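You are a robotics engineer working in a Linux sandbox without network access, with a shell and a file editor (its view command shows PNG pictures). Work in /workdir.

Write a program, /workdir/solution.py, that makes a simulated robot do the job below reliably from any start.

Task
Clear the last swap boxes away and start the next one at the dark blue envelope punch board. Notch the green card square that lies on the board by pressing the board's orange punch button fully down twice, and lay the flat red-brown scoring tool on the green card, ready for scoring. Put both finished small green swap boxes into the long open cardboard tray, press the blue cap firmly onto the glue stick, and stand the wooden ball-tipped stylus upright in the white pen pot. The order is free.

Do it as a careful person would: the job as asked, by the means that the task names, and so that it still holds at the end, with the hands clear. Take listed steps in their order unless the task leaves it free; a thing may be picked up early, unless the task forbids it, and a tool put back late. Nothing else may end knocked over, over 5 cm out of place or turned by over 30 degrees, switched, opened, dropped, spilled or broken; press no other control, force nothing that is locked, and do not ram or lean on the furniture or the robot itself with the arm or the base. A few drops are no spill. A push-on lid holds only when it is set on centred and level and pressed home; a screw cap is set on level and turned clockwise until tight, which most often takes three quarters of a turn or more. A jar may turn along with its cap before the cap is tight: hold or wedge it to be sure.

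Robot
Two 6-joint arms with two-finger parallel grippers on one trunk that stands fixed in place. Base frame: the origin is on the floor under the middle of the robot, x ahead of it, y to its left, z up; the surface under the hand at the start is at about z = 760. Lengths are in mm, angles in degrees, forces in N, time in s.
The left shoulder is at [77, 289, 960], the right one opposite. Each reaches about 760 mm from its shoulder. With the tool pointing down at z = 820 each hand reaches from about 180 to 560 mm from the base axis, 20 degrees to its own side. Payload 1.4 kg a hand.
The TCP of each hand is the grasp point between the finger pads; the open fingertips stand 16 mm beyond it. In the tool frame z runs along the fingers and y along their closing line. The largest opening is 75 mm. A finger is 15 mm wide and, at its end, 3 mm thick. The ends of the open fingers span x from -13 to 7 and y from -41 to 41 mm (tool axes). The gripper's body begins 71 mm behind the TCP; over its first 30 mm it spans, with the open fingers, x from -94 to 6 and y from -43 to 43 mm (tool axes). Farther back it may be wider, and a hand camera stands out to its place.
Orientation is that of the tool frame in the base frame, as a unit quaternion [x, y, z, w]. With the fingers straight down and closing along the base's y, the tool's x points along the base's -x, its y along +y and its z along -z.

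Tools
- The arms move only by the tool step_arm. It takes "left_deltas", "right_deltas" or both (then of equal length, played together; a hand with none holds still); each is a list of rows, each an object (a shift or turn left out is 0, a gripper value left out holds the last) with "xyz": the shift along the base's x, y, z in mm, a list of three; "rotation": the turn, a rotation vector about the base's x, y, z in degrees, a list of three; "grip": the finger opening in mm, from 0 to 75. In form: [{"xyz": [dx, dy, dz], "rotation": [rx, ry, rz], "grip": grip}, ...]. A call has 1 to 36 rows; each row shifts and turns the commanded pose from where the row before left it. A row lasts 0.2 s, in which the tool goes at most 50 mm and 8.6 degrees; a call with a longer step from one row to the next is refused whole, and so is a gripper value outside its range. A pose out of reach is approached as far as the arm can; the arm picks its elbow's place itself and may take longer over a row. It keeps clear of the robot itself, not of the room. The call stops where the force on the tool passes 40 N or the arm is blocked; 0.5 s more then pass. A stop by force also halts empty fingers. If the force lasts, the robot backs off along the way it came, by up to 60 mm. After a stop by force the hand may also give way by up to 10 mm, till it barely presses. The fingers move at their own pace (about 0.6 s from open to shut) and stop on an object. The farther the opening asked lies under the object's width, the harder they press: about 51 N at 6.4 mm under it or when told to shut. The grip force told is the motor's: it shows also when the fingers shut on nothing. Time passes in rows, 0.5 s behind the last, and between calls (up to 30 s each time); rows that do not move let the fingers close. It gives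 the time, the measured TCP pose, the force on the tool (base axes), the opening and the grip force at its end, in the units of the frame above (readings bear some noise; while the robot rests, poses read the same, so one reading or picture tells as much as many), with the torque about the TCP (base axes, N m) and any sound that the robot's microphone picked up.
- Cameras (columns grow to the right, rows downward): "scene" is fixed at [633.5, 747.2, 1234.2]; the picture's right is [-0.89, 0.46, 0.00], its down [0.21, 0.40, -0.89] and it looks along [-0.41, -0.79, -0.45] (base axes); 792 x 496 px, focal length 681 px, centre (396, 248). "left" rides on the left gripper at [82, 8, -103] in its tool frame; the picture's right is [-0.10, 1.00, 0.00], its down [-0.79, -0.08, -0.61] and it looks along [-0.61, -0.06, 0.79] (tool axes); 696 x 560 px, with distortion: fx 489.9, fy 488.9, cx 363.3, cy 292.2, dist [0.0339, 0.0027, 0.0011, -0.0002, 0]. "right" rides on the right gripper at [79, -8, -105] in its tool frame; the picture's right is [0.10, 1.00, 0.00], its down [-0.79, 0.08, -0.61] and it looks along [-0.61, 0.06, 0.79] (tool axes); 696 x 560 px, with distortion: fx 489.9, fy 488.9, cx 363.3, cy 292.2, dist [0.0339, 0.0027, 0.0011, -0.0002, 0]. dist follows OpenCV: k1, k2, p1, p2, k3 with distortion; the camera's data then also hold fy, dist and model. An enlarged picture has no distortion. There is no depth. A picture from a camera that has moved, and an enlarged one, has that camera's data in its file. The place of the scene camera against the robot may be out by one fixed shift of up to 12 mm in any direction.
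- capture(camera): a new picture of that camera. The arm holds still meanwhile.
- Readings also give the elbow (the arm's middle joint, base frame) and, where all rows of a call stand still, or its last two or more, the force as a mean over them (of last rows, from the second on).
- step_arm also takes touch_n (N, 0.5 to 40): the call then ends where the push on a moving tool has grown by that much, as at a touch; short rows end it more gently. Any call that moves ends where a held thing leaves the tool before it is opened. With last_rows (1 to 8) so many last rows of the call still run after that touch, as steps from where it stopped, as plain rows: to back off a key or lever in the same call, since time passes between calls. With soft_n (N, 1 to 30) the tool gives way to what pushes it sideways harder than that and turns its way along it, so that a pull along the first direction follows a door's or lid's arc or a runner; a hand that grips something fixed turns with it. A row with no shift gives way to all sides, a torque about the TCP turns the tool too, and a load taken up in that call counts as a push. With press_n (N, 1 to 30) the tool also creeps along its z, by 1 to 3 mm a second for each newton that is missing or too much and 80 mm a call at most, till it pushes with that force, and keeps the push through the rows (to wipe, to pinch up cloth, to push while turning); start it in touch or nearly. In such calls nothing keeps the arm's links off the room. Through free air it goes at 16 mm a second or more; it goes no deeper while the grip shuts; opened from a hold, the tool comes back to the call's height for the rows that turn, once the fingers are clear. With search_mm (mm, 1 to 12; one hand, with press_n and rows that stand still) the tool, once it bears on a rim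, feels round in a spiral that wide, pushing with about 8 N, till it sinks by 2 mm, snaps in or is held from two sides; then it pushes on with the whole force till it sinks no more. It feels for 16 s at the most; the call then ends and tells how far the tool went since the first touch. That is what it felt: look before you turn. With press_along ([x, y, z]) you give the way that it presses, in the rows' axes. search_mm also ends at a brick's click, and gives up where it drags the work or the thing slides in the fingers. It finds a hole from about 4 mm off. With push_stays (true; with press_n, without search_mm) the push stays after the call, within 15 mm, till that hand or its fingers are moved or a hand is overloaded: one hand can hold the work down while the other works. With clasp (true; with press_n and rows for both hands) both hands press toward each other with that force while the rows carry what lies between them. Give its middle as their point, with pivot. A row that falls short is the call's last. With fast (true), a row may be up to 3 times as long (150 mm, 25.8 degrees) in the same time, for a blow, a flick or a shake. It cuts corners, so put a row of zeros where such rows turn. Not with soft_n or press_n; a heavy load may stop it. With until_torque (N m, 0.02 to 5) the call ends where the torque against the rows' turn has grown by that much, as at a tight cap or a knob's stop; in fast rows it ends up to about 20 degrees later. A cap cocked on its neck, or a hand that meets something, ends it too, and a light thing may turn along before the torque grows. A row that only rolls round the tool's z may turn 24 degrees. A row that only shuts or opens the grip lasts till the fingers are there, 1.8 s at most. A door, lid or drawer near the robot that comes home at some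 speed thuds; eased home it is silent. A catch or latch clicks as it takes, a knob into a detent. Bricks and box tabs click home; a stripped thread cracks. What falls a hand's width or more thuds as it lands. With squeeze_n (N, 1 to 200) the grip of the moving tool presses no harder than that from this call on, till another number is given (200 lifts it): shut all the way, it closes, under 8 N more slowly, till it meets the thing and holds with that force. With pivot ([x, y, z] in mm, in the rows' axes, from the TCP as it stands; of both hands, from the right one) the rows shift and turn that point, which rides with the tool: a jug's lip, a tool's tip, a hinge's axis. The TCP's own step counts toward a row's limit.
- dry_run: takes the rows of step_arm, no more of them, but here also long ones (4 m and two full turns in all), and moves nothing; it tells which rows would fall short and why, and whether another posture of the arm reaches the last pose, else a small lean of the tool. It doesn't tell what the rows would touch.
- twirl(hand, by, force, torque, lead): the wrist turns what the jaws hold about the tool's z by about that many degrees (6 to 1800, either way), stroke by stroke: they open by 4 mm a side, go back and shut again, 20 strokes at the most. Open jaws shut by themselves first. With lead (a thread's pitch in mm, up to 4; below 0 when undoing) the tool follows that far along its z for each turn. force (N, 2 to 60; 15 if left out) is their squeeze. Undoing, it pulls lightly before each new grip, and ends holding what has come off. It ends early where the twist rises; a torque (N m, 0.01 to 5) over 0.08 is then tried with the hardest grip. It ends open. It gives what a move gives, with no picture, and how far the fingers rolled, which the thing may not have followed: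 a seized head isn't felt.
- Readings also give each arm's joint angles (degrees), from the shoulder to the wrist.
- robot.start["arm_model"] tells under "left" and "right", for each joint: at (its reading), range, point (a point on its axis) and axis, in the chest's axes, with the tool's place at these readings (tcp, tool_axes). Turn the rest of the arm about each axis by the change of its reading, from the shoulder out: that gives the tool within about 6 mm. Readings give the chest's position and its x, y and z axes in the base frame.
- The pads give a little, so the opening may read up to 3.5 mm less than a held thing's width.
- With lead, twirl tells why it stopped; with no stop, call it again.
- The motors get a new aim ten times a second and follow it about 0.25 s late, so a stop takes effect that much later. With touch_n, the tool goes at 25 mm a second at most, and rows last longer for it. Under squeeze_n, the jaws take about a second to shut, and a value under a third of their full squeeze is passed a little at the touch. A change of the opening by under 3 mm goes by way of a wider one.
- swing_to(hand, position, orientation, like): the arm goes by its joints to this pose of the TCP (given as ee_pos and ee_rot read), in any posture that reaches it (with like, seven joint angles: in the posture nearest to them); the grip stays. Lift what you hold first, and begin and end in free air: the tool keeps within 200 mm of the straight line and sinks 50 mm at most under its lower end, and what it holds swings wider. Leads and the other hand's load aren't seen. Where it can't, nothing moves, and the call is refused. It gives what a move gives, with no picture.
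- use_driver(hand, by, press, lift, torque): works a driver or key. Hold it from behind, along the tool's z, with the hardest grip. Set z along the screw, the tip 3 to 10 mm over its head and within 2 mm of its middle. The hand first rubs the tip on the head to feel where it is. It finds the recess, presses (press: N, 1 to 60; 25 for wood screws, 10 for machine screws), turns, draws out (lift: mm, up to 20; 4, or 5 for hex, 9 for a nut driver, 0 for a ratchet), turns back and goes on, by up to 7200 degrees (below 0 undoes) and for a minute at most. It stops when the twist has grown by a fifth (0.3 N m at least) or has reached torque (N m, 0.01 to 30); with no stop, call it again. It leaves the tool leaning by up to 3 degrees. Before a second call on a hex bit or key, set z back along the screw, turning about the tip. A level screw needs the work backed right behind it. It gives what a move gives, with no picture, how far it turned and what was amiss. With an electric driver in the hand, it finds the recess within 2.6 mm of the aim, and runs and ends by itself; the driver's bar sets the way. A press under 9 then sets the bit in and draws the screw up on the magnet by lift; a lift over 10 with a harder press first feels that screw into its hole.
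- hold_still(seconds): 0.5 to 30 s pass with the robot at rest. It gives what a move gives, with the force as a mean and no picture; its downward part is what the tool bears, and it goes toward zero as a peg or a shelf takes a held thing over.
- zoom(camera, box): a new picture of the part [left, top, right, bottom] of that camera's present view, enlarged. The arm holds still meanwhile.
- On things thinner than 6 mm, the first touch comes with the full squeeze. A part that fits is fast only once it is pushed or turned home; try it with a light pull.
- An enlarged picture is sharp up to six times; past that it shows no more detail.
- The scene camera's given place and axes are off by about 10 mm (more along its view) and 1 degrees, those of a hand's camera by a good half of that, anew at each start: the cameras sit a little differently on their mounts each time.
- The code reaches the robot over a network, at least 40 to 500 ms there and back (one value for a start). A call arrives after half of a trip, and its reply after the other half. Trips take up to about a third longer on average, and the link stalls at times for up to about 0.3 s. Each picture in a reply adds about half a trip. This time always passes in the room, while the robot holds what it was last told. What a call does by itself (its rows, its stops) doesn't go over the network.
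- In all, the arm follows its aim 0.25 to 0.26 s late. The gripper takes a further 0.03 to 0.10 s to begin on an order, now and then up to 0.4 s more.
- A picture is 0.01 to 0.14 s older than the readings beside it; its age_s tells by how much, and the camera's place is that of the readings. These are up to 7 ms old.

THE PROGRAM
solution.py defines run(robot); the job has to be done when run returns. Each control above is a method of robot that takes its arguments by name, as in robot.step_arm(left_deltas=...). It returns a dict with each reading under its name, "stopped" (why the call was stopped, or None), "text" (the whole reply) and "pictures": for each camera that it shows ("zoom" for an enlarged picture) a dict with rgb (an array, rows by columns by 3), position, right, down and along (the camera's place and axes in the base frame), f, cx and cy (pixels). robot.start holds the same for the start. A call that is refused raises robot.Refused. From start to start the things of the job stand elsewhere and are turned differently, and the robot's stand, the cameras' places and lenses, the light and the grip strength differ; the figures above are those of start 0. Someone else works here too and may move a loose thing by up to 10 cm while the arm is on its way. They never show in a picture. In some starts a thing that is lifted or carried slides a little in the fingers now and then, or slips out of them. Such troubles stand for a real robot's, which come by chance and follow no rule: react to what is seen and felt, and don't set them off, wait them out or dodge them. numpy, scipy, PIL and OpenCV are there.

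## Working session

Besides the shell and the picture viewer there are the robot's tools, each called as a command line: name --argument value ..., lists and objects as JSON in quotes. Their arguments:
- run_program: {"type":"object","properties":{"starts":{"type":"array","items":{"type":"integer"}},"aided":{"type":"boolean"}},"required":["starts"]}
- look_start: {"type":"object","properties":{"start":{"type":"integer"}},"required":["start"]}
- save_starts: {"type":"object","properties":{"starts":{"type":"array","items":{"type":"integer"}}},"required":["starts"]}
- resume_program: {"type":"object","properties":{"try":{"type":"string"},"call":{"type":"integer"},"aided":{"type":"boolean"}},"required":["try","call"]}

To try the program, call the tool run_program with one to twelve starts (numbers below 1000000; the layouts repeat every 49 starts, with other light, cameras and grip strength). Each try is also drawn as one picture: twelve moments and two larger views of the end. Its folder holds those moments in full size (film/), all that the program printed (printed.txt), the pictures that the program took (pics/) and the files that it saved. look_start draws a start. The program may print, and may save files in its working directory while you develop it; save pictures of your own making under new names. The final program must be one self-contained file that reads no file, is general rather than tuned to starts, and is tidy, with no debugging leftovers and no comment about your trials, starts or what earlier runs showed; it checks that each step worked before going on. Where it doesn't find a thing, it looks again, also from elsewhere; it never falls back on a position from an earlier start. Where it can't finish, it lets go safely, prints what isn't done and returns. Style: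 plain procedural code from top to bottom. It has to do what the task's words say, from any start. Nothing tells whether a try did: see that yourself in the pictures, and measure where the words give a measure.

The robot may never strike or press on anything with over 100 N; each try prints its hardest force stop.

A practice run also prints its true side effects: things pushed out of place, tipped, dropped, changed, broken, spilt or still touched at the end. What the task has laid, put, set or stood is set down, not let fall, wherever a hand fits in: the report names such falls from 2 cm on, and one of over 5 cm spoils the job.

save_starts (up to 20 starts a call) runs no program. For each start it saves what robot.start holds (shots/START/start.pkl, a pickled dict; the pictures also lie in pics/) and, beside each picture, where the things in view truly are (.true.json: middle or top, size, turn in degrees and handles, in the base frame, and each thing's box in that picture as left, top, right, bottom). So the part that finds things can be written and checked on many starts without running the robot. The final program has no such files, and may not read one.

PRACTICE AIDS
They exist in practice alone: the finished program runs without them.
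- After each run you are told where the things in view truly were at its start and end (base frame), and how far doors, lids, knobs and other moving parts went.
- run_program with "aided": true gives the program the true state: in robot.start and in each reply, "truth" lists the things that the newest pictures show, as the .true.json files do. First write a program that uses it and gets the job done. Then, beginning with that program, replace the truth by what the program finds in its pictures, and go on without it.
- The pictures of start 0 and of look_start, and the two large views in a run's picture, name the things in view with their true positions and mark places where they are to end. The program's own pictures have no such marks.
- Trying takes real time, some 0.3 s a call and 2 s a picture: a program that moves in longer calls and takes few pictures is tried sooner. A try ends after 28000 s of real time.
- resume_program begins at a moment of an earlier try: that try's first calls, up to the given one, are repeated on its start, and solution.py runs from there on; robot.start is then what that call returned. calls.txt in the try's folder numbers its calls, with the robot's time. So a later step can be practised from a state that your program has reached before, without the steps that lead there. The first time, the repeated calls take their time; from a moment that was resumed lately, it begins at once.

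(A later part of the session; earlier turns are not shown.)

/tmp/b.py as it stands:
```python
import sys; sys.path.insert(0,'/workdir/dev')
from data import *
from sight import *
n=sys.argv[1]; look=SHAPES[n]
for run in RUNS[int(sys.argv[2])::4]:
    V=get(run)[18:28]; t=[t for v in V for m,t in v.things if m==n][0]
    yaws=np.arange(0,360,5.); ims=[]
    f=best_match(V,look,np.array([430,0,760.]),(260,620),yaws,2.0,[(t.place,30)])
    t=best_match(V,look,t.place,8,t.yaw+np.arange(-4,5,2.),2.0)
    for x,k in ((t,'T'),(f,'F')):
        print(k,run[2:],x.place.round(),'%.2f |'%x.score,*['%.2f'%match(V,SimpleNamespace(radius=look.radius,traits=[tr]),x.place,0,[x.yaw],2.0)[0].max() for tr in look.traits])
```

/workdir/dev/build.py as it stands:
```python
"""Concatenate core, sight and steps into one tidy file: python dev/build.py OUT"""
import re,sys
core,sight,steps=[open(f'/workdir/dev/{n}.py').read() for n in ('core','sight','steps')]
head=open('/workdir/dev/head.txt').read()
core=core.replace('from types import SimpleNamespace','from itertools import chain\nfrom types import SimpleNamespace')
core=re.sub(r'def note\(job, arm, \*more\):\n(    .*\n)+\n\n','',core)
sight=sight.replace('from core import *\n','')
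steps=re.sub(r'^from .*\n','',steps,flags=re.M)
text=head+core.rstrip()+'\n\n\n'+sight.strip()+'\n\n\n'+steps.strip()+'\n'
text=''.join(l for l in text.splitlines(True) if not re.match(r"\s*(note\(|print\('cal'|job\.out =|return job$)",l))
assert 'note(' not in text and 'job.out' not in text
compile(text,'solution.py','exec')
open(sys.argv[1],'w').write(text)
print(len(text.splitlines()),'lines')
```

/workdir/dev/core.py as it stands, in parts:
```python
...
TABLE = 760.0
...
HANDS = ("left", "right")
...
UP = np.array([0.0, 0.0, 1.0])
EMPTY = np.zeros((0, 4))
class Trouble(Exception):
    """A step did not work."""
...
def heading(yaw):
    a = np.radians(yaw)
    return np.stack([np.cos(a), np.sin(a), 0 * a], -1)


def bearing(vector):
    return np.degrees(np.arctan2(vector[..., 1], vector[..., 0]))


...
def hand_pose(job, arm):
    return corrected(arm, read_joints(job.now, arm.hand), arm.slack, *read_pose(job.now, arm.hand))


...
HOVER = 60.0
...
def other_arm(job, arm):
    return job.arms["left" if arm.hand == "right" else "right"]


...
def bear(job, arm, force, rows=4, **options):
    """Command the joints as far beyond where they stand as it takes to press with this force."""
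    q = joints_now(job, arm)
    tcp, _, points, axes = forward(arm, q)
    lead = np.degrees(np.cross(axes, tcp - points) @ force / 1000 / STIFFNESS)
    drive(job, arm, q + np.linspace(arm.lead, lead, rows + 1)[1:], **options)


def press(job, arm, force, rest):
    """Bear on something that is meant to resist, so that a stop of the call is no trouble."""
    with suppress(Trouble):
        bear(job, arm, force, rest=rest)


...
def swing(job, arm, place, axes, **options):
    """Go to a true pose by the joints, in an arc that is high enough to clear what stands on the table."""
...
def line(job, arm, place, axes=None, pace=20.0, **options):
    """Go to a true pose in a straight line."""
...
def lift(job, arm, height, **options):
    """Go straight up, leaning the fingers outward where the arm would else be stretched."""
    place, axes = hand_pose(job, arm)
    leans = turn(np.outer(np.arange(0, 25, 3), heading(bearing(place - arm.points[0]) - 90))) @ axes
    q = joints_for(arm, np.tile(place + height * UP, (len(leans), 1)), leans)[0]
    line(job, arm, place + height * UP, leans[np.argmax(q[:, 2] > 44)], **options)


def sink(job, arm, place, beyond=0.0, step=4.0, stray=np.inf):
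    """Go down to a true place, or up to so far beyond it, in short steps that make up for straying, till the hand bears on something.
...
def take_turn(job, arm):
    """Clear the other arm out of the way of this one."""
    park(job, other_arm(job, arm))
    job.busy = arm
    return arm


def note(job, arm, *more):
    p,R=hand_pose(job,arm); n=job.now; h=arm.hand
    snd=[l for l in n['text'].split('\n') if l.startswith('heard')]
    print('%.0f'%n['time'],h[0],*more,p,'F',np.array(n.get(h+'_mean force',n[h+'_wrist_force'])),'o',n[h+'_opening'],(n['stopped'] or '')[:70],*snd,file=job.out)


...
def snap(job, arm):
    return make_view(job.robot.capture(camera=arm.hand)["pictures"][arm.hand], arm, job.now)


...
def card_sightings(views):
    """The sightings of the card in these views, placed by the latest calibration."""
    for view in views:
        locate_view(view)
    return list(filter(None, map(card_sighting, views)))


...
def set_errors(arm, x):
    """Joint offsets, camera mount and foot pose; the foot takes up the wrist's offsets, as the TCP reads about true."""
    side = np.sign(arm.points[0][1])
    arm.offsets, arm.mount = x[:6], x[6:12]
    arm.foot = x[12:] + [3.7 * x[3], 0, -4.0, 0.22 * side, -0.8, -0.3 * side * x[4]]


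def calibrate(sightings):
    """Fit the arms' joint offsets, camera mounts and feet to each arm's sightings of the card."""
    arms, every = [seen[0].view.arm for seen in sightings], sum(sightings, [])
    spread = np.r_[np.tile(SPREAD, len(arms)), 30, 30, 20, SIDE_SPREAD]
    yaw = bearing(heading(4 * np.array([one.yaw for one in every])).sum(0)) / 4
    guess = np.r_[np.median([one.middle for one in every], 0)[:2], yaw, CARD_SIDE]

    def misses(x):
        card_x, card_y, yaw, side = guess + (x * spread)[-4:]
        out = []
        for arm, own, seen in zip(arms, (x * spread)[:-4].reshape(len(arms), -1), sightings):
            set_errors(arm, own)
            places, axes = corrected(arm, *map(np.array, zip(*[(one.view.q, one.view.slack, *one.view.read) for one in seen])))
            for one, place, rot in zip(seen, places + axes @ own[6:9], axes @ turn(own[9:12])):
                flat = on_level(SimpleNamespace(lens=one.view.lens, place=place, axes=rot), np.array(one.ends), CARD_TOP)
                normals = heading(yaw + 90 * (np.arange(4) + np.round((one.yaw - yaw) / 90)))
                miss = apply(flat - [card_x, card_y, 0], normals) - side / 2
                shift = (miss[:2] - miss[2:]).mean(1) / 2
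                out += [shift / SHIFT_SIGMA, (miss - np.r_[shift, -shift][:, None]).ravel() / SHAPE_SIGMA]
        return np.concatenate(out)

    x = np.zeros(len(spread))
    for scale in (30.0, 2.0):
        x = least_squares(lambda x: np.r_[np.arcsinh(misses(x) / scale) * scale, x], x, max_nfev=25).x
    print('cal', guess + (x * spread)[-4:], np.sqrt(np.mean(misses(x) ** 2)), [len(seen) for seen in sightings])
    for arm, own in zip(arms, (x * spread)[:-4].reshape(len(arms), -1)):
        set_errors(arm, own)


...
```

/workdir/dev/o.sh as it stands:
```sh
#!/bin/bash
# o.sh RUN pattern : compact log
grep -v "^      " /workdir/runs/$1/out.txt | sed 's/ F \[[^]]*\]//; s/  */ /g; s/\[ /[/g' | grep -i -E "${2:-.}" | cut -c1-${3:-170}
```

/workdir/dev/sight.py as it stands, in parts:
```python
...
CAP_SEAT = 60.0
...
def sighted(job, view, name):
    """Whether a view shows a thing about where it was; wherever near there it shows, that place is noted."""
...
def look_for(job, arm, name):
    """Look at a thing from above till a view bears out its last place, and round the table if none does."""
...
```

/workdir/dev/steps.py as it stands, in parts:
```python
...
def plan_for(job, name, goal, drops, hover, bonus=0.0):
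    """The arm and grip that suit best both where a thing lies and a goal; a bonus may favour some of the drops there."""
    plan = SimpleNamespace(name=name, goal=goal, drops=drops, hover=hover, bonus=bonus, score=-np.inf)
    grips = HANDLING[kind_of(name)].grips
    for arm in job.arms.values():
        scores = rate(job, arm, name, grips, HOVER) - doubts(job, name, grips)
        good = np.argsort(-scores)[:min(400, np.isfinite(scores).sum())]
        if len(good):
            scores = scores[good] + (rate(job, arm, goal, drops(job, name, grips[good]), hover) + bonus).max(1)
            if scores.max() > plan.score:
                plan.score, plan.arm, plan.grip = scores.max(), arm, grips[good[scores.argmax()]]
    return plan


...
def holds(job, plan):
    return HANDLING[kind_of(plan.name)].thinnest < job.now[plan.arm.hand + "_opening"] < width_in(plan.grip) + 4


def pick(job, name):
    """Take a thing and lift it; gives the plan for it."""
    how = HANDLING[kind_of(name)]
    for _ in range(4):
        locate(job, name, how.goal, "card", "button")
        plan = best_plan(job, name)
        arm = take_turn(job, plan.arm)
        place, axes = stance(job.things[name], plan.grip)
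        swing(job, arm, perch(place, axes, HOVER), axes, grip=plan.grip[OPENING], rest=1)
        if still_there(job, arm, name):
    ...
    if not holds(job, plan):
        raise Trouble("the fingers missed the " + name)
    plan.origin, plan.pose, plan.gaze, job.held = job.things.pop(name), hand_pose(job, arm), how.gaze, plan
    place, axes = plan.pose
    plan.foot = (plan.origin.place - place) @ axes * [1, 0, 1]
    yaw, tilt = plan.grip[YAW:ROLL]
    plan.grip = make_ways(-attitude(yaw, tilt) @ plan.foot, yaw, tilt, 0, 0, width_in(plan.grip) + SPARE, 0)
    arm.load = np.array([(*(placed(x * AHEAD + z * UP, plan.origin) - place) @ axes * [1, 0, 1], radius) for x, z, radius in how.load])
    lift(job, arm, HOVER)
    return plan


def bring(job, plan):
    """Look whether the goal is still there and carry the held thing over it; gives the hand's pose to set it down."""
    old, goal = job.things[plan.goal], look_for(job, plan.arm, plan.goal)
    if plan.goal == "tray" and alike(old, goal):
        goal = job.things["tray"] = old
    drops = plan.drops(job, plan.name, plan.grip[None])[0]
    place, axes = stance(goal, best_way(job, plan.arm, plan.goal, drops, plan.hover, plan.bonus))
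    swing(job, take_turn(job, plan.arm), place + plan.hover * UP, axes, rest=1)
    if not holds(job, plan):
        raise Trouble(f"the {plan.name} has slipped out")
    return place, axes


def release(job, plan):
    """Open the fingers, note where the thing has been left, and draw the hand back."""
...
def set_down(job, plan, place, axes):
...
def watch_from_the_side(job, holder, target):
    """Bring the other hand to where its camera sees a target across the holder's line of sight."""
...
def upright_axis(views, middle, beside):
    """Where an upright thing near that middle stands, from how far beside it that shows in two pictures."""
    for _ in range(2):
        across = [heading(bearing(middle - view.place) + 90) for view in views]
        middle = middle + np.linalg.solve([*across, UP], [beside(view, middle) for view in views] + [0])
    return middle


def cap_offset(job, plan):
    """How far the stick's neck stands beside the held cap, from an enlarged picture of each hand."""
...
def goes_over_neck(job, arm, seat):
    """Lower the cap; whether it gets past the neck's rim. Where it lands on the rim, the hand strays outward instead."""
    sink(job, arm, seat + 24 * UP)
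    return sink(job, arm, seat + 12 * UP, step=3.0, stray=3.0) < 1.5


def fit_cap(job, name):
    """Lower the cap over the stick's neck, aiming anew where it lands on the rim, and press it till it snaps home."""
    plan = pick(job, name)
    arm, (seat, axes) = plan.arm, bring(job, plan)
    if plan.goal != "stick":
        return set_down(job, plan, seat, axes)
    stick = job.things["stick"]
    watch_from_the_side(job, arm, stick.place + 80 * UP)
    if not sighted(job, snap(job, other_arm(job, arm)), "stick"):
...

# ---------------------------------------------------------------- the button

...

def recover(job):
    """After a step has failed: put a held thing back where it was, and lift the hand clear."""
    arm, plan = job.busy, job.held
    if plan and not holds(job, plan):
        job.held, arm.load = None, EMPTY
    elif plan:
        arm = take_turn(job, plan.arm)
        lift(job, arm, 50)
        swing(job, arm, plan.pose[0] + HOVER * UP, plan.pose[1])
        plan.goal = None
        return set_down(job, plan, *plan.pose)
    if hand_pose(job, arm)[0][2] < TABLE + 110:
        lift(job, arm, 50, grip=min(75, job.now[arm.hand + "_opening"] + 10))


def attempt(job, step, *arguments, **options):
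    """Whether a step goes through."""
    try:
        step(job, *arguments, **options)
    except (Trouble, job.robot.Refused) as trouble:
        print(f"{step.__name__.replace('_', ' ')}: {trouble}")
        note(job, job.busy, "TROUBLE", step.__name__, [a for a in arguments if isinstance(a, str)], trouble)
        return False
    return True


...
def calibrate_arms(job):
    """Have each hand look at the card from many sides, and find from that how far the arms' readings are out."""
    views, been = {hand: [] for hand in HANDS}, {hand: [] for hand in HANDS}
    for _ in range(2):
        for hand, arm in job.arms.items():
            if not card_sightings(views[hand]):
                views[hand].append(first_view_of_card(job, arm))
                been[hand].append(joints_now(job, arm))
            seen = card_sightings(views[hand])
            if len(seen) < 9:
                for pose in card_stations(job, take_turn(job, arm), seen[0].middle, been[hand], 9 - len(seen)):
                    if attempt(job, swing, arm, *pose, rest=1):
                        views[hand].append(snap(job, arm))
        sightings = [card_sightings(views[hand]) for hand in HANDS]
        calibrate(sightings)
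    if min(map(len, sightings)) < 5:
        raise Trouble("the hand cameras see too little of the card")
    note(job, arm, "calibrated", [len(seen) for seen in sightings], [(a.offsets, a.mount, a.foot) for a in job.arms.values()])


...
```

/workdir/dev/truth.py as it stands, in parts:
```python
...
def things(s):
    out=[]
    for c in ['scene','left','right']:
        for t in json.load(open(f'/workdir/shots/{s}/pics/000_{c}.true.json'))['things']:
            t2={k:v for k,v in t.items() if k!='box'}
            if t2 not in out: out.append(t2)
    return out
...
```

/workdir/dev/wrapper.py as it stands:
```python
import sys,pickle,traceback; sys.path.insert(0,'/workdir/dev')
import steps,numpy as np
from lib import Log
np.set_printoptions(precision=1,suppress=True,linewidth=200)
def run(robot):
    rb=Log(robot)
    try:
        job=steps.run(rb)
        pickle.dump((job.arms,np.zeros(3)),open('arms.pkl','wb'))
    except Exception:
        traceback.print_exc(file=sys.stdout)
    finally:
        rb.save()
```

```bash
cd /workdir; cp dev/steps.py dev/steps_c9b.py; cp dev/core.py dev/core_c9b.py; cp dev/sight.py dev/sight_c9b.py
python - <<'E'
import re
s=open('dev/steps.py').read()
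def rep(a,b):
    global s
    assert s.count(a)==1,(a,s.count(a))
    s=s.replace(a,b)
rep('"""Take a thing and lift it; gives the plan for it."""','"""Take hold of a thing; gives the plan for it."""')
rep('''    lift(job, arm, HOVER)
    return plan
''','''    return plan
''')
rep('''    """Look whether the goal is still there and carry the held thing over it; gives the hand's pose to set it down."""
''','''    """Lift the held thing, look whether its goal is still there and carry it over that; gives the hand's pose to set it down."""
    lift(job, plan.arm, HOVER)
''')
a=s.index('def fit_cap(job, name):'); b=s.index('# ---------------------------------------------------------------- the button')
s=s[:a]+'''def set_cap_on(job, plan, seat, axes):
    """Lower the held cap over the stick's neck, aiming anew where it lands on the rim."""
    arm, stick = plan.arm, job.things["stick"]
    watch_from_the_side(job, arm, stick.place + 80 * UP)
    if not sighted(job, snap(job, other_arm(job, arm)), "stick"):
        raise Trouble("the glue stick is no longer under the cap")
    job.things["stick"] = stick
    for short in (0.5, 1.1, 0.5, 0.0) * 3:
        line(job, arm, seat + 36 * UP, axes, pace=10, rest=1)
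        offset = cap_offset(job, plan)
        seat[:2] = (hand_pose(job, arm)[0] + offset - short * heading(bearing(seat - arm.points[0])))[:2]
        if np.linalg.norm(offset) < 5 and goes_over_neck(job, arm, seat):
            plan.pose = seat, axes
            sink(job, arm, seat + UP)
            return
        note(job, arm, "peck", hand_pose(job, arm)[0] - seat)
        line(job, arm, seat + 46 * UP, axes, pace=12)
    raise Trouble("the cap does not go over the stick's neck")


def fit_cap(job, name):
    """Set the cap on the stick, unless it sits there loosely, and press it till it snaps home."""
    plan, job.heard = pick(job, name), ""
    if plan.origin.place[2] < TABLE + CAP_SEAT / 2:
        pose = bring(job, plan)
        if plan.goal != "stick":
            return set_down(job, plan, *pose)
        set_cap_on(job, plan, *pose)
    arm, seat = plan.arm, plan.pose[0]
    for force in (4, 8, 12, 15, 18, 21, 24, 27, 30):
        if "snap" in job.heard:
            break
        press(job, arm, 0.5 * (seat - hand_pose(job, arm)[0]) * [1, 1, 0] - force * UP, rest=2)
        note(job, arm, "press", force, hand_pose(job, arm)[0] - seat)
    if "snap" not in job.heard and not -6 < hand_pose(job, arm)[0][2] - seat[2] < 2:
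        raise Trouble("the cap does not snap home")
    job.capped = True
    bear(job, arm, -UP)
    note(job, arm, "eased", hand_pose(job, arm)[0] - seat)
    release(job, plan)
    job.things["stick"].place[:2] = job.things[name].place[:2]
    look_for(job, arm, name)


'''+s[b:]
a=s.index('def recover(job):'); b=s.index('def attempt(')
s=s[:a]+'''def recover(job):
    """After a step has failed: put a held thing back where it last rested, and lift the hand clear."""
    plan = job.held
    arm = plan.arm if plan else job.busy
    place = hand_pose(job, arm)[0]
    if not (plan and holds(job, plan)):
        job.held, arm.load = None, EMPTY
        if place[2] < TABLE + 110:
            lift(job, arm, 50, grip=min(75, job.now[arm.hand + "_opening"] + 10))
        return
    plan.goal = None
    if np.linalg.norm(place - plan.pose[0]) < 14:
        return release(job, plan)
    if place[2] < TABLE + 160:
        lift(job, arm, min(plan.hover, TABLE + 220 - place[2]))
    swing(job, take_turn(job, arm), plan.pose[0] + HOVER * UP, plan.pose[1])
    set_down(job, plan, *plan.pose)


'''+s[b:]
rep('''    for _ in range(2):
        for hand, arm in job.arms.items():
            if not card_sightings''','''    for again in range(3):
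        for hand, arm in job.arms.items():
            if not card_sightings''')
rep('''        sightings = [card_sightings(views[hand]) for hand in HANDS]
        calibrate(sightings)
    if min(map(len, sightings)) < 5:
        raise Trouble("the hand cameras see too little of the card")
    note(job, arm, "calibrated", [len(seen) for seen in sightings], ''','''        agreeing = calibrate([card_sightings(views[hand]) for hand in HANDS])
        views = {hand: [view for view in agreeing if view.arm.hand == hand] for hand in HANDS}
        if again and len(agreeing) >= 18:
            break
    if min(map(len, views.values())) < 5:
        raise Trouble("the hand cameras see too little of the card")
    note(job, arm, "calibrated", [len(seen) for seen in views.values()], ''')
open('dev/steps.py','w').write(s)
s=open('dev/core.py').read()
rep('''each arm's sightings of the card."""''','''each arm's sightings of the card; gives the views that agree."""''')
rep('''    print('cal', guess + (x * spread)[-4:], np.sqrt(np.mean(misses(x) ** 2)), [len(seen) for seen in sightings])
    for arm, own in zip(arms, (x * spread)[:-4].reshape(len(arms), -1)):
        set_errors(arm, own)
''','''    misfits = np.sqrt((misses(x).reshape(len(every), -1) ** 2).mean(1))
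    print('cal', guess + (x * spread)[-4:], np.median(misfits).round(2), np.sort(misfits)[-3:], [len(seen) for seen in sightings])
    return [one.view for one, misfit in zip(every, misfits) if misfit < max(2.5, 3 * np.median(misfits))]
''')
open('dev/core.py','w').write(s)
E
cat runs/047_start18/printed.txt; cat runs/046_start*/printed.txt runs/047_start{0,4,7,10,13}/printed.txt; cat dev/lib.py | sed -n '/class Log/,$p' | head -50; df -h /workdir | tail -1
```

```text
cal [340.6 103.3   0.1 104.3] 3.6847046594221213 [9, 8]
cal [340.7 103.3   0.1 104.3] 3.584903777336557 [9, 9]
cal [386.   49.8  -0.  104.4] 0.6130917672188185 [9, 9]
cal [386.1  49.7  -0.  104.4] 0.6111269977801942 [9, 9]
cal [338.   49.3  -0.  104.5] 0.7094613236544622 [9, 9]
cal [338.1  49.3  -0.  104.5] 0.7065539317524155 [9, 9]
cal [332.7  -1.6  -0.3 104.5] 0.7242587664725548 [9, 9]
calibrate arms: the hand has no room to look
cal [333.   -1.   -0.2 104.6] 0.7384884227735491 [9, 9]
cal [333.   -1.   -0.2 104.6] 0.7355435046258646 [9, 9]
cal [283.7  51.   -0.1 104.4] 0.7751365265980988 [9, 9]
cal [283.8  51.   -0.1 104.4] 0.7749607209585513 [9, 9]
cal [285.5  49.   -0.1 104.3] 0.6713872069012575 [9, 9]
cal [285.5  49.   -0.1 104.3] 0.6707846072171467 [9, 9]
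move thing: the fingers missed the tool
Not done: the stylus is not in the pen pot
cal [337.1  49.4  -0.5 104.2] 0.8102800092167752 [9, 9]
cal [337.2  49.3  -0.5 104.3] 0.824298095907943 [9, 9]
cal [334.1   1.2  -0.3 104.4] 0.6346815012529738 [9, 9]
cal [334.1   1.3  -0.3 104.5] 0.6383270195232139 [9, 9]
cal [386.1 101.    0.2 104.4] 0.8284502358621282 [9, 9]
cal [386.1 101.    0.2 104.4] 0.8316997671023636 [9, 9]
cal [386.5  50.5   0.1 104.6] 0.8815578245236634 [9, 9]
cal [386.6  50.4   0.  104.6] 0.8804923249367521 [9, 9]
cal [333.6  51.7   0.  104.2] 0.5575374143094886 [9, 9]
cal [333.6  51.8  -0.  104.2] 0.5555496051676129 [9, 9]
cal [334.5  50.7  -0.1 104.5] 0.6753888279696713 [9, 8]
cal [334.7  50.8  -0.1 104.6] 0.6575650688830299 [9, 9]
class Log:
    def __init__(s,robot):
        s.r=robot; s.start=robot.start; s.last=robot.start; s.log=[('start',{},robot.start)]; s.Refused=robot.Refused
    def __getattr__(s,n):
        def f(**k):
            r=getattr(s.r,n)(**k); s.log.append((n,k,r))
            if 'time' in r: s.last=r
            else: r['readings']={a:b for a,b in s.last.items() if a not in('pictures','truth','arm_model')}
            return r
        return f
    def save(s): pickle.dump(s.log,open('log.pkl','wb'))
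def pose(r,h): return np.array(r[h+'_ee_pos']),R.from_quat(r[h+'_ee_rot']).as_matrix()
def rows(dp,rv,step=30,turn=6,grip=None):
    n=int(max(1,np.ceil(np.linalg.norm(dp)/step),np.ceil(np.linalg.norm(rv)/turn)))
    out=[{'xyz':list(map(float,np.array(dp)/n)),'rotation':list(map(float,np.array(rv)/n))} for i in range(n)]
    if grip is not None: out[0]['grip']=grip
    return out
def move(rb,h,p,Rt=None,grip=None,step=30,hold=1,**k):
    p0,R0=pose(rb.last,h)
    rv=np.zeros(3) if Rt is None else R.from_matrix(Rt@R0.T).as_rotvec(degrees=True)
    return rb.step_arm(**{h+'_deltas':rows(np.array(p)-p0,rv,step,grip=grip)+[{}]*hold},**k)
J=[0,1,3,4,5,6]
def fk(m,q,chest=np.array([0,0,960.]),full=False):
    T=np.eye(3); t=np.zeros(3); pts=[]; ax=[]
    for j in J:
        a=np.array(m['axis'][j]); a=a/np.linalg.norm(a); c=np.array(m['point'][j])
        pts.append(T@c+t+chest); ax.append(T@a)
        Q=R.from_rotvec(a*(q[j]-m['at'][j]),degrees=True).as_matrix()
        t=t+T@(c-Q@c); T=T@Q
    Rt=T@R.from_matrix(np.array(m['tool_axes']).T).as_matrix()
    p=T@np.array(m['tcp'])+t+chest
    return (p,Rt,np.array(pts),np.array(ax)) if full else (p,Rt)
def ik(m,p,Rt,q0):
    q=np.array(q0,float)
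    for i in range(30):
        p0,R0,pts,ax=fk(m,q,full=True)
        e=np.r_[p-p0,R.from_matrix(Rt@R0.T).as_rotvec()*200]
        if np.linalg.norm(e)<1e-3: break
        Jm=np.vstack([np.cross(ax,p0-pts).T,ax.T*200])
        q[J]+=np.clip(np.degrees(np.linalg.solve(Jm.T@Jm+np.eye(6),Jm.T@e)),-20,20)
    return q
/dev/vda        252G  2.4G   79G   3% /
```

```bash
cd /workdir; python - <<'E'
s=open('dev/core.py').read()
a='''    def misses(x):
'''
s=s.replace(a,a+'''        """Give the arms these errors; tells how far the card's edges then miss a square."""
''')
open('dev/core.py','w').write(s)
E
python dev/build.py /tmp/b.py && python -m pyflakes /tmp/b.py; cp dev/wrapper.py solution.py
```

```text
1489 lines
python3.13: No module named pyflakes
```

run_program --starts '[6,15,18,19]'

```text
start 6: the program ran to its end; ended at 475 s after 274 calls; force stops 0; side effects: none; picture: runs/051_start6/film.png
truly, at the start (base frame, mm): orange punch button middle [449.0, 50.0, 787.0], slid to -0.0 (shut 0.0, open 8.0); swap box middle [599.0, 215.0, 773.0], turned -90.0 degrees; cardboard tray top [309.0, 314.0, 764.0], turned -95.0 degrees; swap box middle [599.0, 125.0, 773.0], turned -90.0 degrees; glue stick middle [599.0, 15.0, 804.0], turned -90.0 degrees; scoring tool middle [336.0, -235.0, 763.0], turned 160.0 degrees; card square middle [385.0, 50.0, 768.0]; ball stylus middle [475.0, -377.0, 764.0], turned -94.0 degrees; pen pot top [490.0, -145.0, 764.0], turned -90.0 degrees; cardboard tray middle [309.0, 314.0, 774.0], turned -95.0 degrees; pen pot middle [490.0, -145.0, 809.0], turned -90.0 degrees; envelope punch board middle [391.0, 49.0, 771.0], turned -90.0 degrees; card square middle [604.0, 386.0, 763.0]; circle punch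 lever middle [597.0, -276.0, 802.0], turned to -0.0 degrees (shut 0.0, open 7.0); glue stick cap middle [600.0, -70.0, 778.0], turned -90.0 degrees; kitchen scale middle [650.0, 690.0, 769.0], turned -86.0 degrees
truly, at the end (base frame, mm): orange punch button middle [450.0, 50.0, 787.0], slid to -0.0 (shut 0.0, open 8.0); swap box middle [320.0, 359.0, 773.0], turned -55.0 degrees; swap box middle [310.0, 271.0, 773.0], turned -136.0 degrees; glue stick middle [599.0, 15.0, 804.0], turned -90.0 degrees; scoring tool middle [383.0, 48.0, 771.0], turned -62.0 degrees; card square middle [389.0, 52.0, 768.0]; ball stylus middle [517.0, -140.0, 817.0], turned 162.0 degrees; pen pot top [494.0, -144.0, 764.0], turned -90.0 degrees; cardboard tray middle [313.0, 317.0, 774.0], turned -95.0 degrees; pen pot middle [494.0, -144.0, 809.0], turned -90.0 degrees; envelope punch board middle [391.0, 49.0, 771.0], turned -90.0 degrees; circle punch lever middle [597.0, -276.0, 802.0], turned to -0.0 degrees (shut 0.0, open 7.0); circle punch middle [603.0, -275.0, 775.0], turned -86.0 degrees; heart punch lever middle [604.0, -385.0, 803.0], turned to -0.0 degrees (shut 0.0, open 7.0); glue stick cap middle [599.0, 15.0, 838.0], turned -49.0 degrees; heart punch middle [608.0, -385.0, 775.0], turned -95.0 degrees
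truly, parts that move: orange punch button slides from 0 (shut) to 8 (open) mm: -0 at the start, -0 to 8 on the way, -0 at the end; circle punch lever turns from 0 (shut) to 7 (open) degrees: -0 at the start, -0 to -0 on the way, -0 at the end; heart punch lever turns from 0 (shut) to 7 (open) degrees: -0 at the start, -0 to -0 on the way, -0 at the end; flower embosser lever turns from 0 (shut) to 7 (open) degrees: -0 at the start, -0 to -0 on the way, -0 at the end; kitchen scale tare button slides from 0 (shut) to 2 (open) mm: -0 at the start, -0 to -0 on the way, -0 at the end
cal [385.2  50.   -0.  104.4] 0.49 [0.6 0.6 0.8] [9, 9]
cal [385.3  50.   -0.  104.4] 0.48 [0.6 0.7 0.8] [9, 9]

start 15: the program ran to its end; ended at 551 s after 337 calls; force stops 0; side effects: none; picture: runs/051_start15/film.png
truly, at the start (base frame, mm): orange punch button middle [449.0, 50.0, 787.0], slid to -0.0 (shut 0.0, open 8.0); swap box middle [599.0, 215.0, 773.0], turned -90.0 degrees; cardboard tray top [397.0, 434.0, 764.0], turned 147.0 degrees; swap box middle [599.0, 125.0, 773.0], turned -90.0 degrees; glue stick middle [599.0, 15.0, 804.0], turned -90.0 degrees; scoring tool middle [360.0, -186.0, 763.0], turned 58.0 degrees; card square middle [385.0, 50.0, 768.0]; ball stylus middle [458.0, -300.0, 764.0], turned 13.0 degrees; pen pot top [490.0, -145.0, 764.0], turned -90.0 degrees; envelope punch board middle [391.0, 49.0, 771.0], turned -90.0 degrees; pen pot middle [490.0, -145.0, 809.0], turned -90.0 degrees; glue stick cap middle [600.0, -70.0, 778.0], turned -90.0 degrees; circle punch lever middle [597.0, -276.0, 802.0], turned to -0.0 degrees (shut 0.0, open 7.0); cardboard tray middle [397.0, 434.0, 774.0], turned 147.0 degrees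; circle punch middle [603.0, -275.0, 775.0], turned -86.0 degrees; grid paper pad middle [699.0, 35.0, 762.0], turned -86.0 degrees
truly, at the end (base frame, mm): orange punch button middle [450.0, 50.0, 787.0], slid to -0.0 (shut 0.0, open 8.0); swap box middle [437.0, 411.0, 773.0], turned -73.0 degrees; cardboard tray top [399.0, 435.0, 764.0], turned 147.0 degrees; swap box middle [362.0, 461.0, 773.0], turned -93.0 degrees; glue stick middle [600.0, 15.0, 804.0], turned -90.0 degrees; scoring tool middle [381.0, 50.0, 771.0], turned 59.0 degrees; card square middle [385.0, 50.0, 768.0]; ball stylus middle [507.0, -162.0, 817.0], turned 123.0 degrees; pen pot top [490.0, -145.0, 764.0], turned -90.0 degrees; pen pot middle [490.0, -145.0, 809.0], turned -90.0 degrees; envelope punch board middle [391.0, 49.0, 771.0], turned -90.0 degrees; cardboard tray middle [399.0, 435.0, 774.0], turned 147.0 degrees; circle punch lever middle [597.0, -276.0, 802.0], turned to -0.0 degrees (shut 0.0, open 7.0); circle punch middle [603.0, -275.0, 775.0], turned -86.0 degrees; heart punch lever middle [604.0, -385.0, 803.0], turned to -0.0 degrees (shut 0.0, open 7.0); glue stick cap middle [600.0, 15.0, 838.0], turned -49.0 degrees
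truly, parts that move: orange punch button slides from 0 (shut) to 8 (open) mm: -0 at the start, -0 to 8 on the way, -0 at the end; circle punch lever turns from 0 (shut) to 7 (open) degrees: -0 at the start, -0 to -0 on the way, -0 at the end; kitchen scale tare button slides from 0 (shut) to 2 (open) mm: -0 at the start, -0 to -0 on the way, -0 at the end; heart punch lever turns from 0 (shut) to 7 (open) degrees: -0 at the start, -0 to -0 on the way, -0 at the end; flower embosser lever turns from 0 (shut) to 7 (open) degrees: -0 at the start, -0 to -0 on the way, -0 at the end; green ink pad lid turns from 0 (shut) to 180 (open) degrees: -0 at the start, -0 to -0 on the way, -0 at the end
cal [386.7  52.4   0.1 104.5] 0.63 [0.8 0.9 1.1] [9, 9]
cal [386.8  52.4   0.1 104.5] 0.64 [0.8 0.9 1.1] [9, 9]

start 18: the program ran to its end; ended at 528 s after 270 calls; force stops 0; side effects: none; picture: runs/051_start18/film.png
truly, at the start (base frame, mm): orange punch button middle [399.0, 100.0, 787.0], slid to -0.0 (shut 0.0, open 8.0); swap box middle [549.0, 265.0, 773.0], turned -90.0 degrees; swap box middle [549.0, 175.0, 773.0], turned -90.0 degrees; glue stick middle [549.0, 65.0, 804.0], turned -90.0 degrees; scoring tool middle [289.0, -134.0, 763.0], turned 22.0 degrees; card square middle [335.0, 100.0, 768.0]; ball stylus middle [278.0, -209.0, 764.0], turned -28.0 degrees; pen pot top [440.0, -95.0, 764.0], turned -90.0 degrees; pen pot middle [440.0, -95.0, 809.0], turned -90.0 degrees; envelope punch board middle [341.0, 99.0, 771.0], turned -90.0 degrees; cardboard tray middle [294.0, 383.0, 774.0], turned -156.0 degrees; circle punch lever middle [547.0, -226.0, 802.0], turned to -0.0 degrees (shut 0.0, open 7.0); glue stick cap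 middle [550.0, -20.0, 778.0], turned -90.0 degrees; circle punch middle [553.0, -225.0, 775.0], turned -86.0 degrees; heart punch lever middle [554.0, -335.0, 803.0], turned to -0.0 degrees (shut 0.0, open 7.0); grid paper pad middle [649.0, 85.0, 762.0], turned -86.0 degrees
truly, at the end (base frame, mm): orange punch button middle [400.0, 100.0, 787.0], slid to -0.0 (shut 0.0, open 8.0); swap box middle [335.0, 399.0, 773.0], turned -65.0 degrees; swap box middle [252.0, 362.0, 773.0], turned -35.0 degrees; glue stick middle [549.0, 64.0, 804.0], turned -90.0 degrees; scoring tool middle [331.0, 100.0, 771.0], turned 60.0 degrees; card square middle [335.0, 100.0, 768.0]; ball stylus middle [459.0, -83.0, 816.0], turned 33.0 degrees; pen pot top [440.0, -95.0, 764.0], turned -90.0 degrees; envelope punch board middle [341.0, 99.0, 771.0], turned -90.0 degrees; cardboard tray middle [294.0, 383.0, 774.0], turned -156.0 degrees; pen pot middle [440.0, -95.0, 809.0], turned -90.0 degrees; circle punch lever middle [547.0, -226.0, 802.0], turned to -0.0 degrees (shut 0.0, open 7.0); heart punch lever middle [554.0, -335.0, 803.0], turned to -0.0 degrees (shut 0.0, open 7.0); glue stick cap middle [549.0, 64.0, 838.0], turned -90.0 degrees; circle punch middle [553.0, -225.0, 775.0], turned -86.0 degrees; heart punch middle [558.0, -335.0, 775.0], turned -95.0 degrees
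truly, parts that move: orange punch button slides from 0 (shut) to 8 (open) mm: -0 at the start, -0 to 8 on the way, -0 at the end; circle punch lever turns from 0 (shut) to 7 (open) degrees: -0 at the start, -0 to -0 on the way, -0 at the end; heart punch lever turns from 0 (shut) to 7 (open) degrees: -0 at the start, -0 to -0 on the way, -0 at the end; flower embosser lever turns from 0 (shut) to 7 (open) degrees: -0 at the start, -0 to -0 on the way, -0 at the end; kitchen scale tare button slides from 0 (shut) to 2 (open) mm: -0 at the start, -0 to -0 on the way, -0 at the end; green ink pad lid turns from 0 (shut) to 180 (open) degrees: -0 at the start, -0 to -0 on the way, -0 at the end
cal [340.7 103.3   0.1 104.3] 0.8 [ 1.   1.  20.7] [9, 8]
cal [341.  103.4   0.2 104.3] 0.74 [1.  1.1 1.2] [9, 9]

start 19: the program ran to its end; ended at 546 s after 295 calls; force stops 1, the hardest at 40 N; side effects: none; picture: runs/051_start19/film.png
truly, at the start (base frame, mm): orange punch button middle [399.0, 100.0, 787.0], slid to -0.0 (shut 0.0, open 8.0); swap box middle [549.0, 265.0, 773.0], turned -90.0 degrees; cardboard tray top [358.0, 394.0, 764.0], turned -73.0 degrees; swap box middle [549.0, 175.0, 773.0], turned -90.0 degrees; glue stick middle [549.0, 65.0, 804.0], turned -90.0 degrees; scoring tool middle [259.0, -142.0, 763.0], turned 157.0 degrees; card square middle [335.0, 100.0, 768.0]; ball stylus middle [425.0, -290.0, 764.0], turned -65.0 degrees; pen pot top [440.0, -95.0, 764.0], turned -90.0 degrees; envelope punch board middle [341.0, 99.0, 771.0], turned -90.0 degrees; pen pot middle [440.0, -95.0, 809.0], turned -90.0 degrees; cardboard tray middle [358.0, 394.0, 774.0], turned -73.0 degrees; glue stick cap middle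 [550.0, -20.0, 778.0], turned -90.0 degrees; circle punch lever middle [547.0, -226.0, 802.0], turned to -0.0 degrees (shut 0.0, open 7.0); circle punch middle [553.0, -225.0, 775.0], turned -86.0 degrees; grid paper pad middle [649.0, 85.0, 762.0], turned -86.0 degrees
truly, at the end (base frame, mm): orange punch button middle [400.0, 100.0, 787.0], slid to -0.0 (shut 0.0, open 8.0); swap box middle [346.0, 439.0, 773.0], turned 27.0 degrees; cardboard tray top [358.0, 394.0, 764.0], turned -73.0 degrees; swap box middle [369.0, 352.0, 773.0], turned -144.0 degrees; glue stick middle [549.0, 65.0, 804.0], turned -90.0 degrees; scoring tool middle [333.0, 93.0, 771.0], turned -119.0 degrees; card square middle [340.0, 96.0, 768.0]; ball stylus middle [472.0, -86.0, 817.0], turned 170.0 degrees; pen pot top [449.0, -91.0, 764.0], turned -88.0 degrees; envelope punch board middle [341.0, 99.0, 771.0], turned -90.0 degrees; pen pot middle [449.0, -91.0, 809.0], turned -88.0 degrees; cardboard tray middle [358.0, 394.0, 774.0], turned -73.0 degrees; circle punch lever middle [547.0, -226.0, 802.0], turned to -0.0 degrees (shut 0.0, open 7.0); heart punch lever middle [554.0, -335.0, 803.0], turned to -0.0 degrees (shut 0.0, open 7.0); glue stick cap middle [549.0, 65.0, 838.0], turned -75.0 degrees; circle punch middle [553.0, -225.0, 775.0], turned -86.0 degrees
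truly, parts that move: orange punch button slides from 0 (shut) to 8 (open) mm: -0 at the start, -0 to 8 on the way, -0 at the end; circle punch lever turns from 0 (shut) to 7 (open) degrees: -0 at the start, -0 to -0 on the way, -0 at the end; flower embosser lever turns from 0 (shut) to 7 (open) degrees: -0 at the start, -0 to -0 on the way, -0 at the end; kitchen scale tare button slides from 0 (shut) to 2 (open) mm: -0 at the start, -0 to -0 on the way, -0 at the end; heart punch lever turns from 0 (shut) to 7 (open) degrees: -0 at the start, -0 to -0 on the way, -0 at the end
cal [336.2 101.2  -0.  104.3] 0.58 [0.8 0.8 1.2] [9, 9]
cal [336.2 101.2  -0.  104.3] 0.57 [0.8 0.8 1.2] [9, 9]
```

View /workdir/runs/051_start19/film.png

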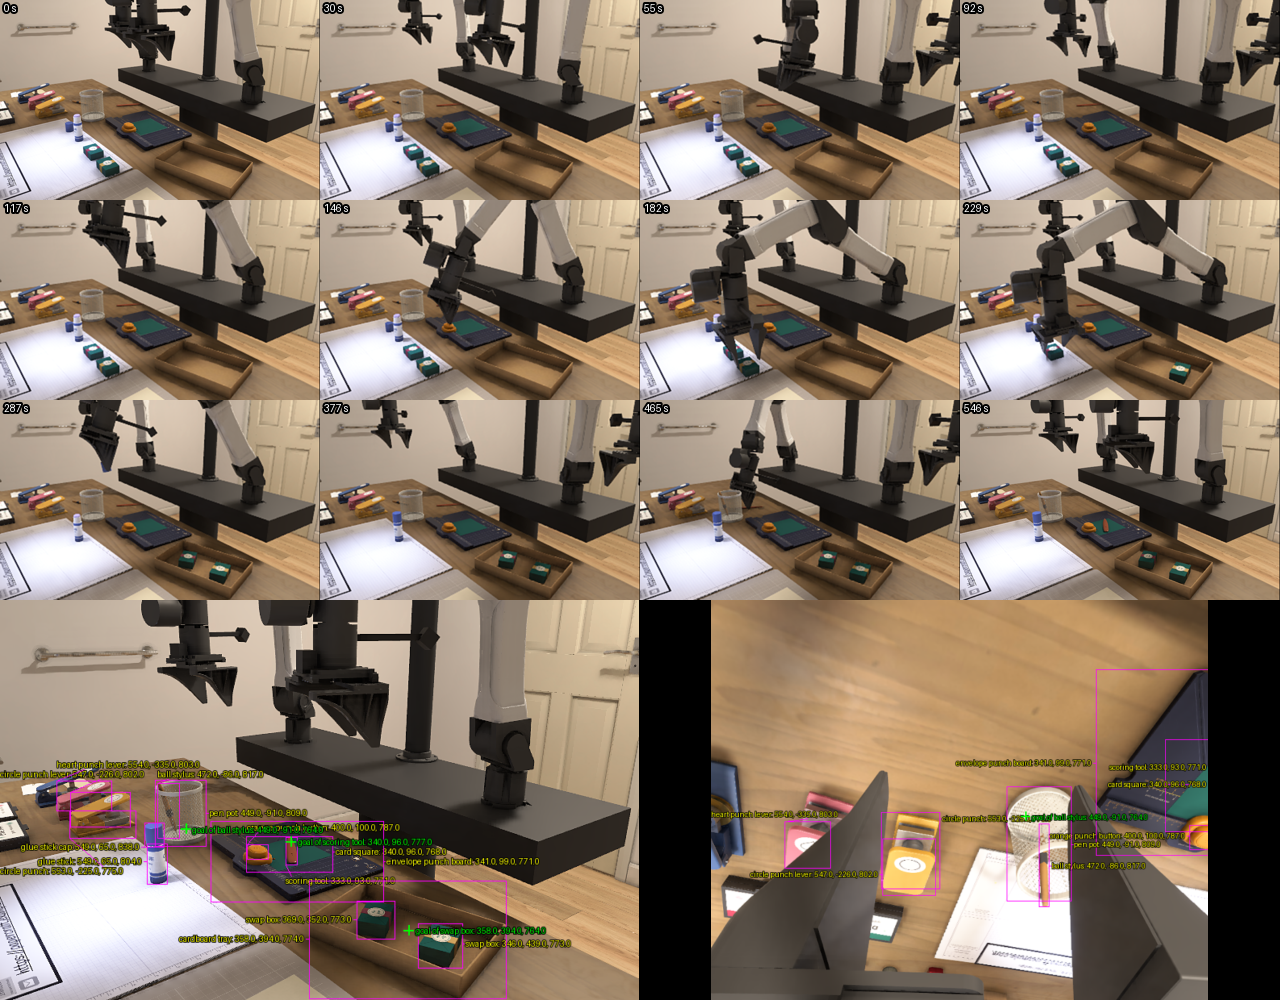

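```bash
cd /workdir; for s in 6 15 18 19; do echo == $s; bash dev/o.sh 051_start$s "peck|press|TROUBLE|NO|down|at stylus|shut" 150; done; ls -la runs/051_start6
```

```text
== 6
139 l press 27 [442.9 51.2 804.6] o 0.0 
141 l press 32 [443. 52. 802.3] o 0.0 
144 l press 36 [442.1 52.2 798.2] o 0.0 
146 l press 39 [442.3 52.6 791.7] o 0.0 heard: click
163 l press 27 [443.1 51.2 798.1] o 0.0 heard: click
184 l shut first box [0. 5.5 21.8 270. 24. 0. 0. 70. -0. ] [592.8 216.1 784.4] o 52.9 
200 l down 0.49014202790522177 [0. 6.6 20.4 270. 24. 0. 0. 70. 0. ] [311.2 355.2 784.9] o 52.9 
227 l shut second box [0. 6. 21.9 270. 28. 0. 0. 70. -0. ] [590.3 126.8 781.2] o 52.8 
245 l down 0.42388799263846977 [0. 7.7 17.2 270. 28. 0. 0. 70. 0. ] [301.1 274.6 781.7] o 52.8 
278 r shut cap [-6.3 1.1 27.1 350. 45. 0. 0. 41.5 0. ] [593.1 -71.3 788.5] o 24.6 
309 r press 4 [-0.5 -0.2 -0.7] [591.6 9.8 847.9] o 24.6 
311 r press 8 [-0.9 -0.8 -2. ] [591.2 9.1 846.6] o 24.6 
314 r press 12 [2.7 1.4 1.3] [594.8 11.3 849.9] o 24.6 stopped in row 6 (right hand): the arm was blocked; the commanded pose heard: snap
331 r sighted stylus NO [478.1 -328.1 830.6] o 23.0 
351 r at stylus 1.8149046024088875 [481.3 -346. 780.4] o 23.3 
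355 r shut stylus [-35.5 0. 18.6 180. -18. 0. 0. 23. -0. ] [484.1 -346. 779.9] o 7.2 
371 r down -1.210662863644643 [-35.5 0. 20.4 180. -18. 0. 0. 23. 0. ] [504.4 -139.6 853.6] o 7.2 
401 r shut tool [-3. -0. 16.7 180. 0. 0. 0. 34. -0. ] [341.9 -239.6 778.5] o 16.4 
417 r down -2.303848736200621 [-2.8 0. 18.5 180. 0. 0. 0. 34. 0. ] [379.5 51.4 787.4] o 16.4 
== 15
132 l press 27 [442.5 54.3 805.9] o 0.2 
134 l press 32 [442.1 54.6 802.4] o 0.2 
136 l press 36 [441.3 54.9 799.2] o 0.2 
139 l press 39 [441.9 54.8 793.4] o 0.2 heard: click
154 l press 27 [442.9 53.5 799.4] o 0.2 heard: click
174 l shut first box [0. 5.5 21.8 270. 24. 0. 0. 70. -0. ] [594.3 218.6 786.2] o 52.7 
190 l down 0.5764721332486715 [0. 6. 22.2 270. 24. 0. 0. 70. 0. ] [431.1 411.8 786.8] o 52.7 
216 l shut second box [0. 6. 21.9 270. 28. 0. 0. 70. -0. ] [593.2 128.9 782.2] o 52.9 
232 l down 1.300280741852248 [0. 6.9 18.1 270. 28. 0. 0. 70. 0. ] [355. 464.8 783.4] o 52.9 
261 r shut cap [-6.3 1.1 27.1 350. 45. 0. 0. 41.5 0. ] [593.5 -71.6 789. ] o 24.4 
292 r press 4 [-0.7 0.2 0.1] [592.2 9.4 849.2] o 24.4 
294 r press 8 [-0.5 -0.2 -1.8] [592.4 9. 847.2] o 24.4 
296 r press 12 [2.2 1.9 1.1] [595.2 11.2 850.1] o 24.4 stopped in row 6 (right hand): the arm was blocked; the commanded pose heard: snap
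323 r at stylus 0.9064932776174146 [433.4 -307.7 777.6] o 22.8 
326 r shut stylus [-36. 0. 16.7 0. 0. 0. 0. 23. -0. ] [434.6 -308.7 777.8] o 8.0 
340 r down -0.13434961886184738 [-31.9 0. 17.5 0. 0. 0. 0. 23. 0. ] [344.1 -53.5 785.3] o 8.0 
387 l at stylus -0.4698006595898505 [341.6 -58.9 786.1] o 24.3 
391 l shut stylus [-35.5 0. 18.6 180. -18. 0. 0. 23. -0. ] [341.5 -58.3 786.1] o 7.9 
409 l down -4.592816761869926 [-35.1 0. 18. 180. -18. 0. 0. 23. 0. ] [502.1 -149.6 849.7] o 7.9 
416 l sighted stylus NO [381.5 -21.7 1014.2] o 74.7 
419 l sighted stylus NO [298.8 -120.8 981.5] o 74.7 
424 l sighted stylus NO [484.6 53.3 980.8] o 74.7 
484 r shut tool [-9.2 0. 18. 0. 10. 0. 0. 34. -0. ] [358.6 -191.9 778.4] o 16.4 
498 r down -1.2516575955402232 [-8.2 0. 18.5 0. 10. 0. 0. 34. 0. ] [378.9 44.6 788.5] o 16.4 
== 18
165 l press 27 [399.8 105.7 809.2] o 0.0 
167 l press 32 [399.1 106.4 806.4] o 0.0 
170 l press 36 [398.5 106.2 803.5] o 0.0 
173 l press 39 [399.7 106.1 798. ] o 0.0 heard: click
191 l press 27 [400.1 105.8 802. ] o 0.0 heard: click
215 l shut first box [0. 4.4 21.5 270. 16. 0. 0. 70. -0. ] [551.9 272.4 783.9] o 52.8 
232 l down 8.059294146701177 [0. 4.5 19.9 270. 16. 0. 0. 70. 0. ] [334.7 405.6 792. ] o 52.7 
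263 l shut second box [0. 4.4 21.5 270. 16. 0. 0. 70. -0. ] [551.9 182.3 783.9] o 52.7 
283 l down 4.407301156066183 [0. 4.1 20. 270. 16. 0. 0. 70. 0. ] [255.1 367.2 788.4] o 52.6 
313 l shut cap [-5.4 2. 27.7 340. 36. 0. 0. 41.5 0. ] [553.3 -12.6 790.2] o 24.4 
352 l press 4 [-0.2 0.1 0.6] [549.6 73.7 850.9] o 24.3 
354 l press 8 [-1. 0.2 -0.4] [548.8 73.9 849.9] o 24.3 
357 l press 12 [-1.5 0.4 -2. ] [548.3 74.1 848.3] o 24.3 heard: snap
394 r at stylus 0.0910023897292831 [309.9 -223.6 778.7] o 22.4 
399 r shut stylus [29.5 0. 18.6 0. -18. 0. 0. 23. -3. ] [310.5 -223.2 778.6] o 6.3 
419 r down -2.3146660966195896 [31.5 0. 18.7 0. -18. 0. 0. 23. 0. ] [456.3 -87.3 848.4] o 6.0 
448 r shut tool [-9.2 0. 18. 0. 10. 0. 0. 34. -0. ] [286.1 -135.4 778.1] o 16.4 
463 r down 0.4450115164760291 [-8.8 0. 18.1 0. 10. 0. 0. 34. 0. ] [332.1 93.8 789.7] o 16.4 
== 19
144 l press 27 [393.3 104.3 806.3] o 0.0 
146 l press 32 [393.1 104.3 804.9] o 0.0 
149 l press 36 [392.2 105.5 801.5] o 0.0 
151 l press 39 [392.1 105.5 799.3] o 0.0 
152 l press 42 [396. 102.7 806.3] o 0.2 stopped in row 3 (left hand): the force on the tool passed its limit a heard: click
169 l press 27 [394.4 104. 799.5] o 0.1 heard: click
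191 l shut first box [2. -0. 19.7 180. 0. 0. 0. 52. -0. ] [551.8 270.5 782.3] o 35.0 
209 l down 2.1847792744424623 [2.6 -0. 18.3 180. 0. 0. 0. 52. 0. ] [343.5 439.3 784.5] o 35.2 
236 l shut second box [-2. 0. 19.7 0. 0. 0. 0. 52. -0. ] [550.7 175.3 781.6] o 35.0 
253 l down -0.2996485399704625 [-2.2 0. 17.6 0. 0. 0. 0. 52. 0. ] [370.8 353.6 781.3] o 35.0 
282 l shut cap [-4.5 2.6 27.9 330. 30. 0. 0. 41.5 0. ] [544.9 -11.2 783.5] o 24.5 
298 l peck [5.4 0.8 36.7] [544.4 71.5 880.2] o 24.3 
317 l peck [4.9 -2.2 15.1] [543.6 68.9 858.5] o 24.3 
338 l press 4 [-0.8 0.5 -0.5] [538.7 71.2 842.9] o 24.3 
340 l press 8 [-1.3 -0.1 -1.9] [538.2 70.7 841.6] o 24.3 
342 l press 12 [-1.7 -0.2 -4.4] [537.8 70.6 839. ] o 24.3 heard: snap
394 r at stylus 0.04172345828908419 [412.8 -259.6 778.6] o 22.8 
398 r shut stylus [-35.5 0. 18.6 180. -18. 0. 0. 23. -0. ] [416.1 -257.8 778.4] o 7.4 
418 r down -0.8602628760272637 [-34.9 0. 18.7 180. -18. 0. 0. 23. 0. ] [460.8 -85.7 853. ] o 7.4 
469 r shut tool [1.3 -0. 18.7 180. 20. 0. 0. 34. -0. ] [346.6 -160.4 777.9] o 16.4 
486 r down -2.1328896685811287 [1.5 -0. 17.9 180. 20. 0. 0. 34. 0. ] [330.5 98.6 787. ] o 16.4 
total 77424
drwxr-xr-x  4 agent agent     4096 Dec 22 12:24 .
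drwxr-xr-x 98 agent agent     4096 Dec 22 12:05 ..
-rw-r--r--  1 agent agent     3332 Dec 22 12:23 arms.pkl
-rw-r--r--  1 agent agent     5524 Jan  1  1970 calls.txt
drwxr-xr-x  2 agent agent     4096 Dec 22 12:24 film
-rw-r--r--  1 agent agent  1512310 Jan  1  1970 film.png
-rw-r--r--  1 agent agent 77720948 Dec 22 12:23 log.pkl
-rw-r--r--  1 agent agent     6231 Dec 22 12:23 out.txt
drwxr-xr-x  2 agent agent     4096 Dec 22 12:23 pics
-rw-r--r--  1 agent agent      112 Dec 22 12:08 printed.txt
-rw-r--r--  1 agent agent      402 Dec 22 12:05 solution.py
```

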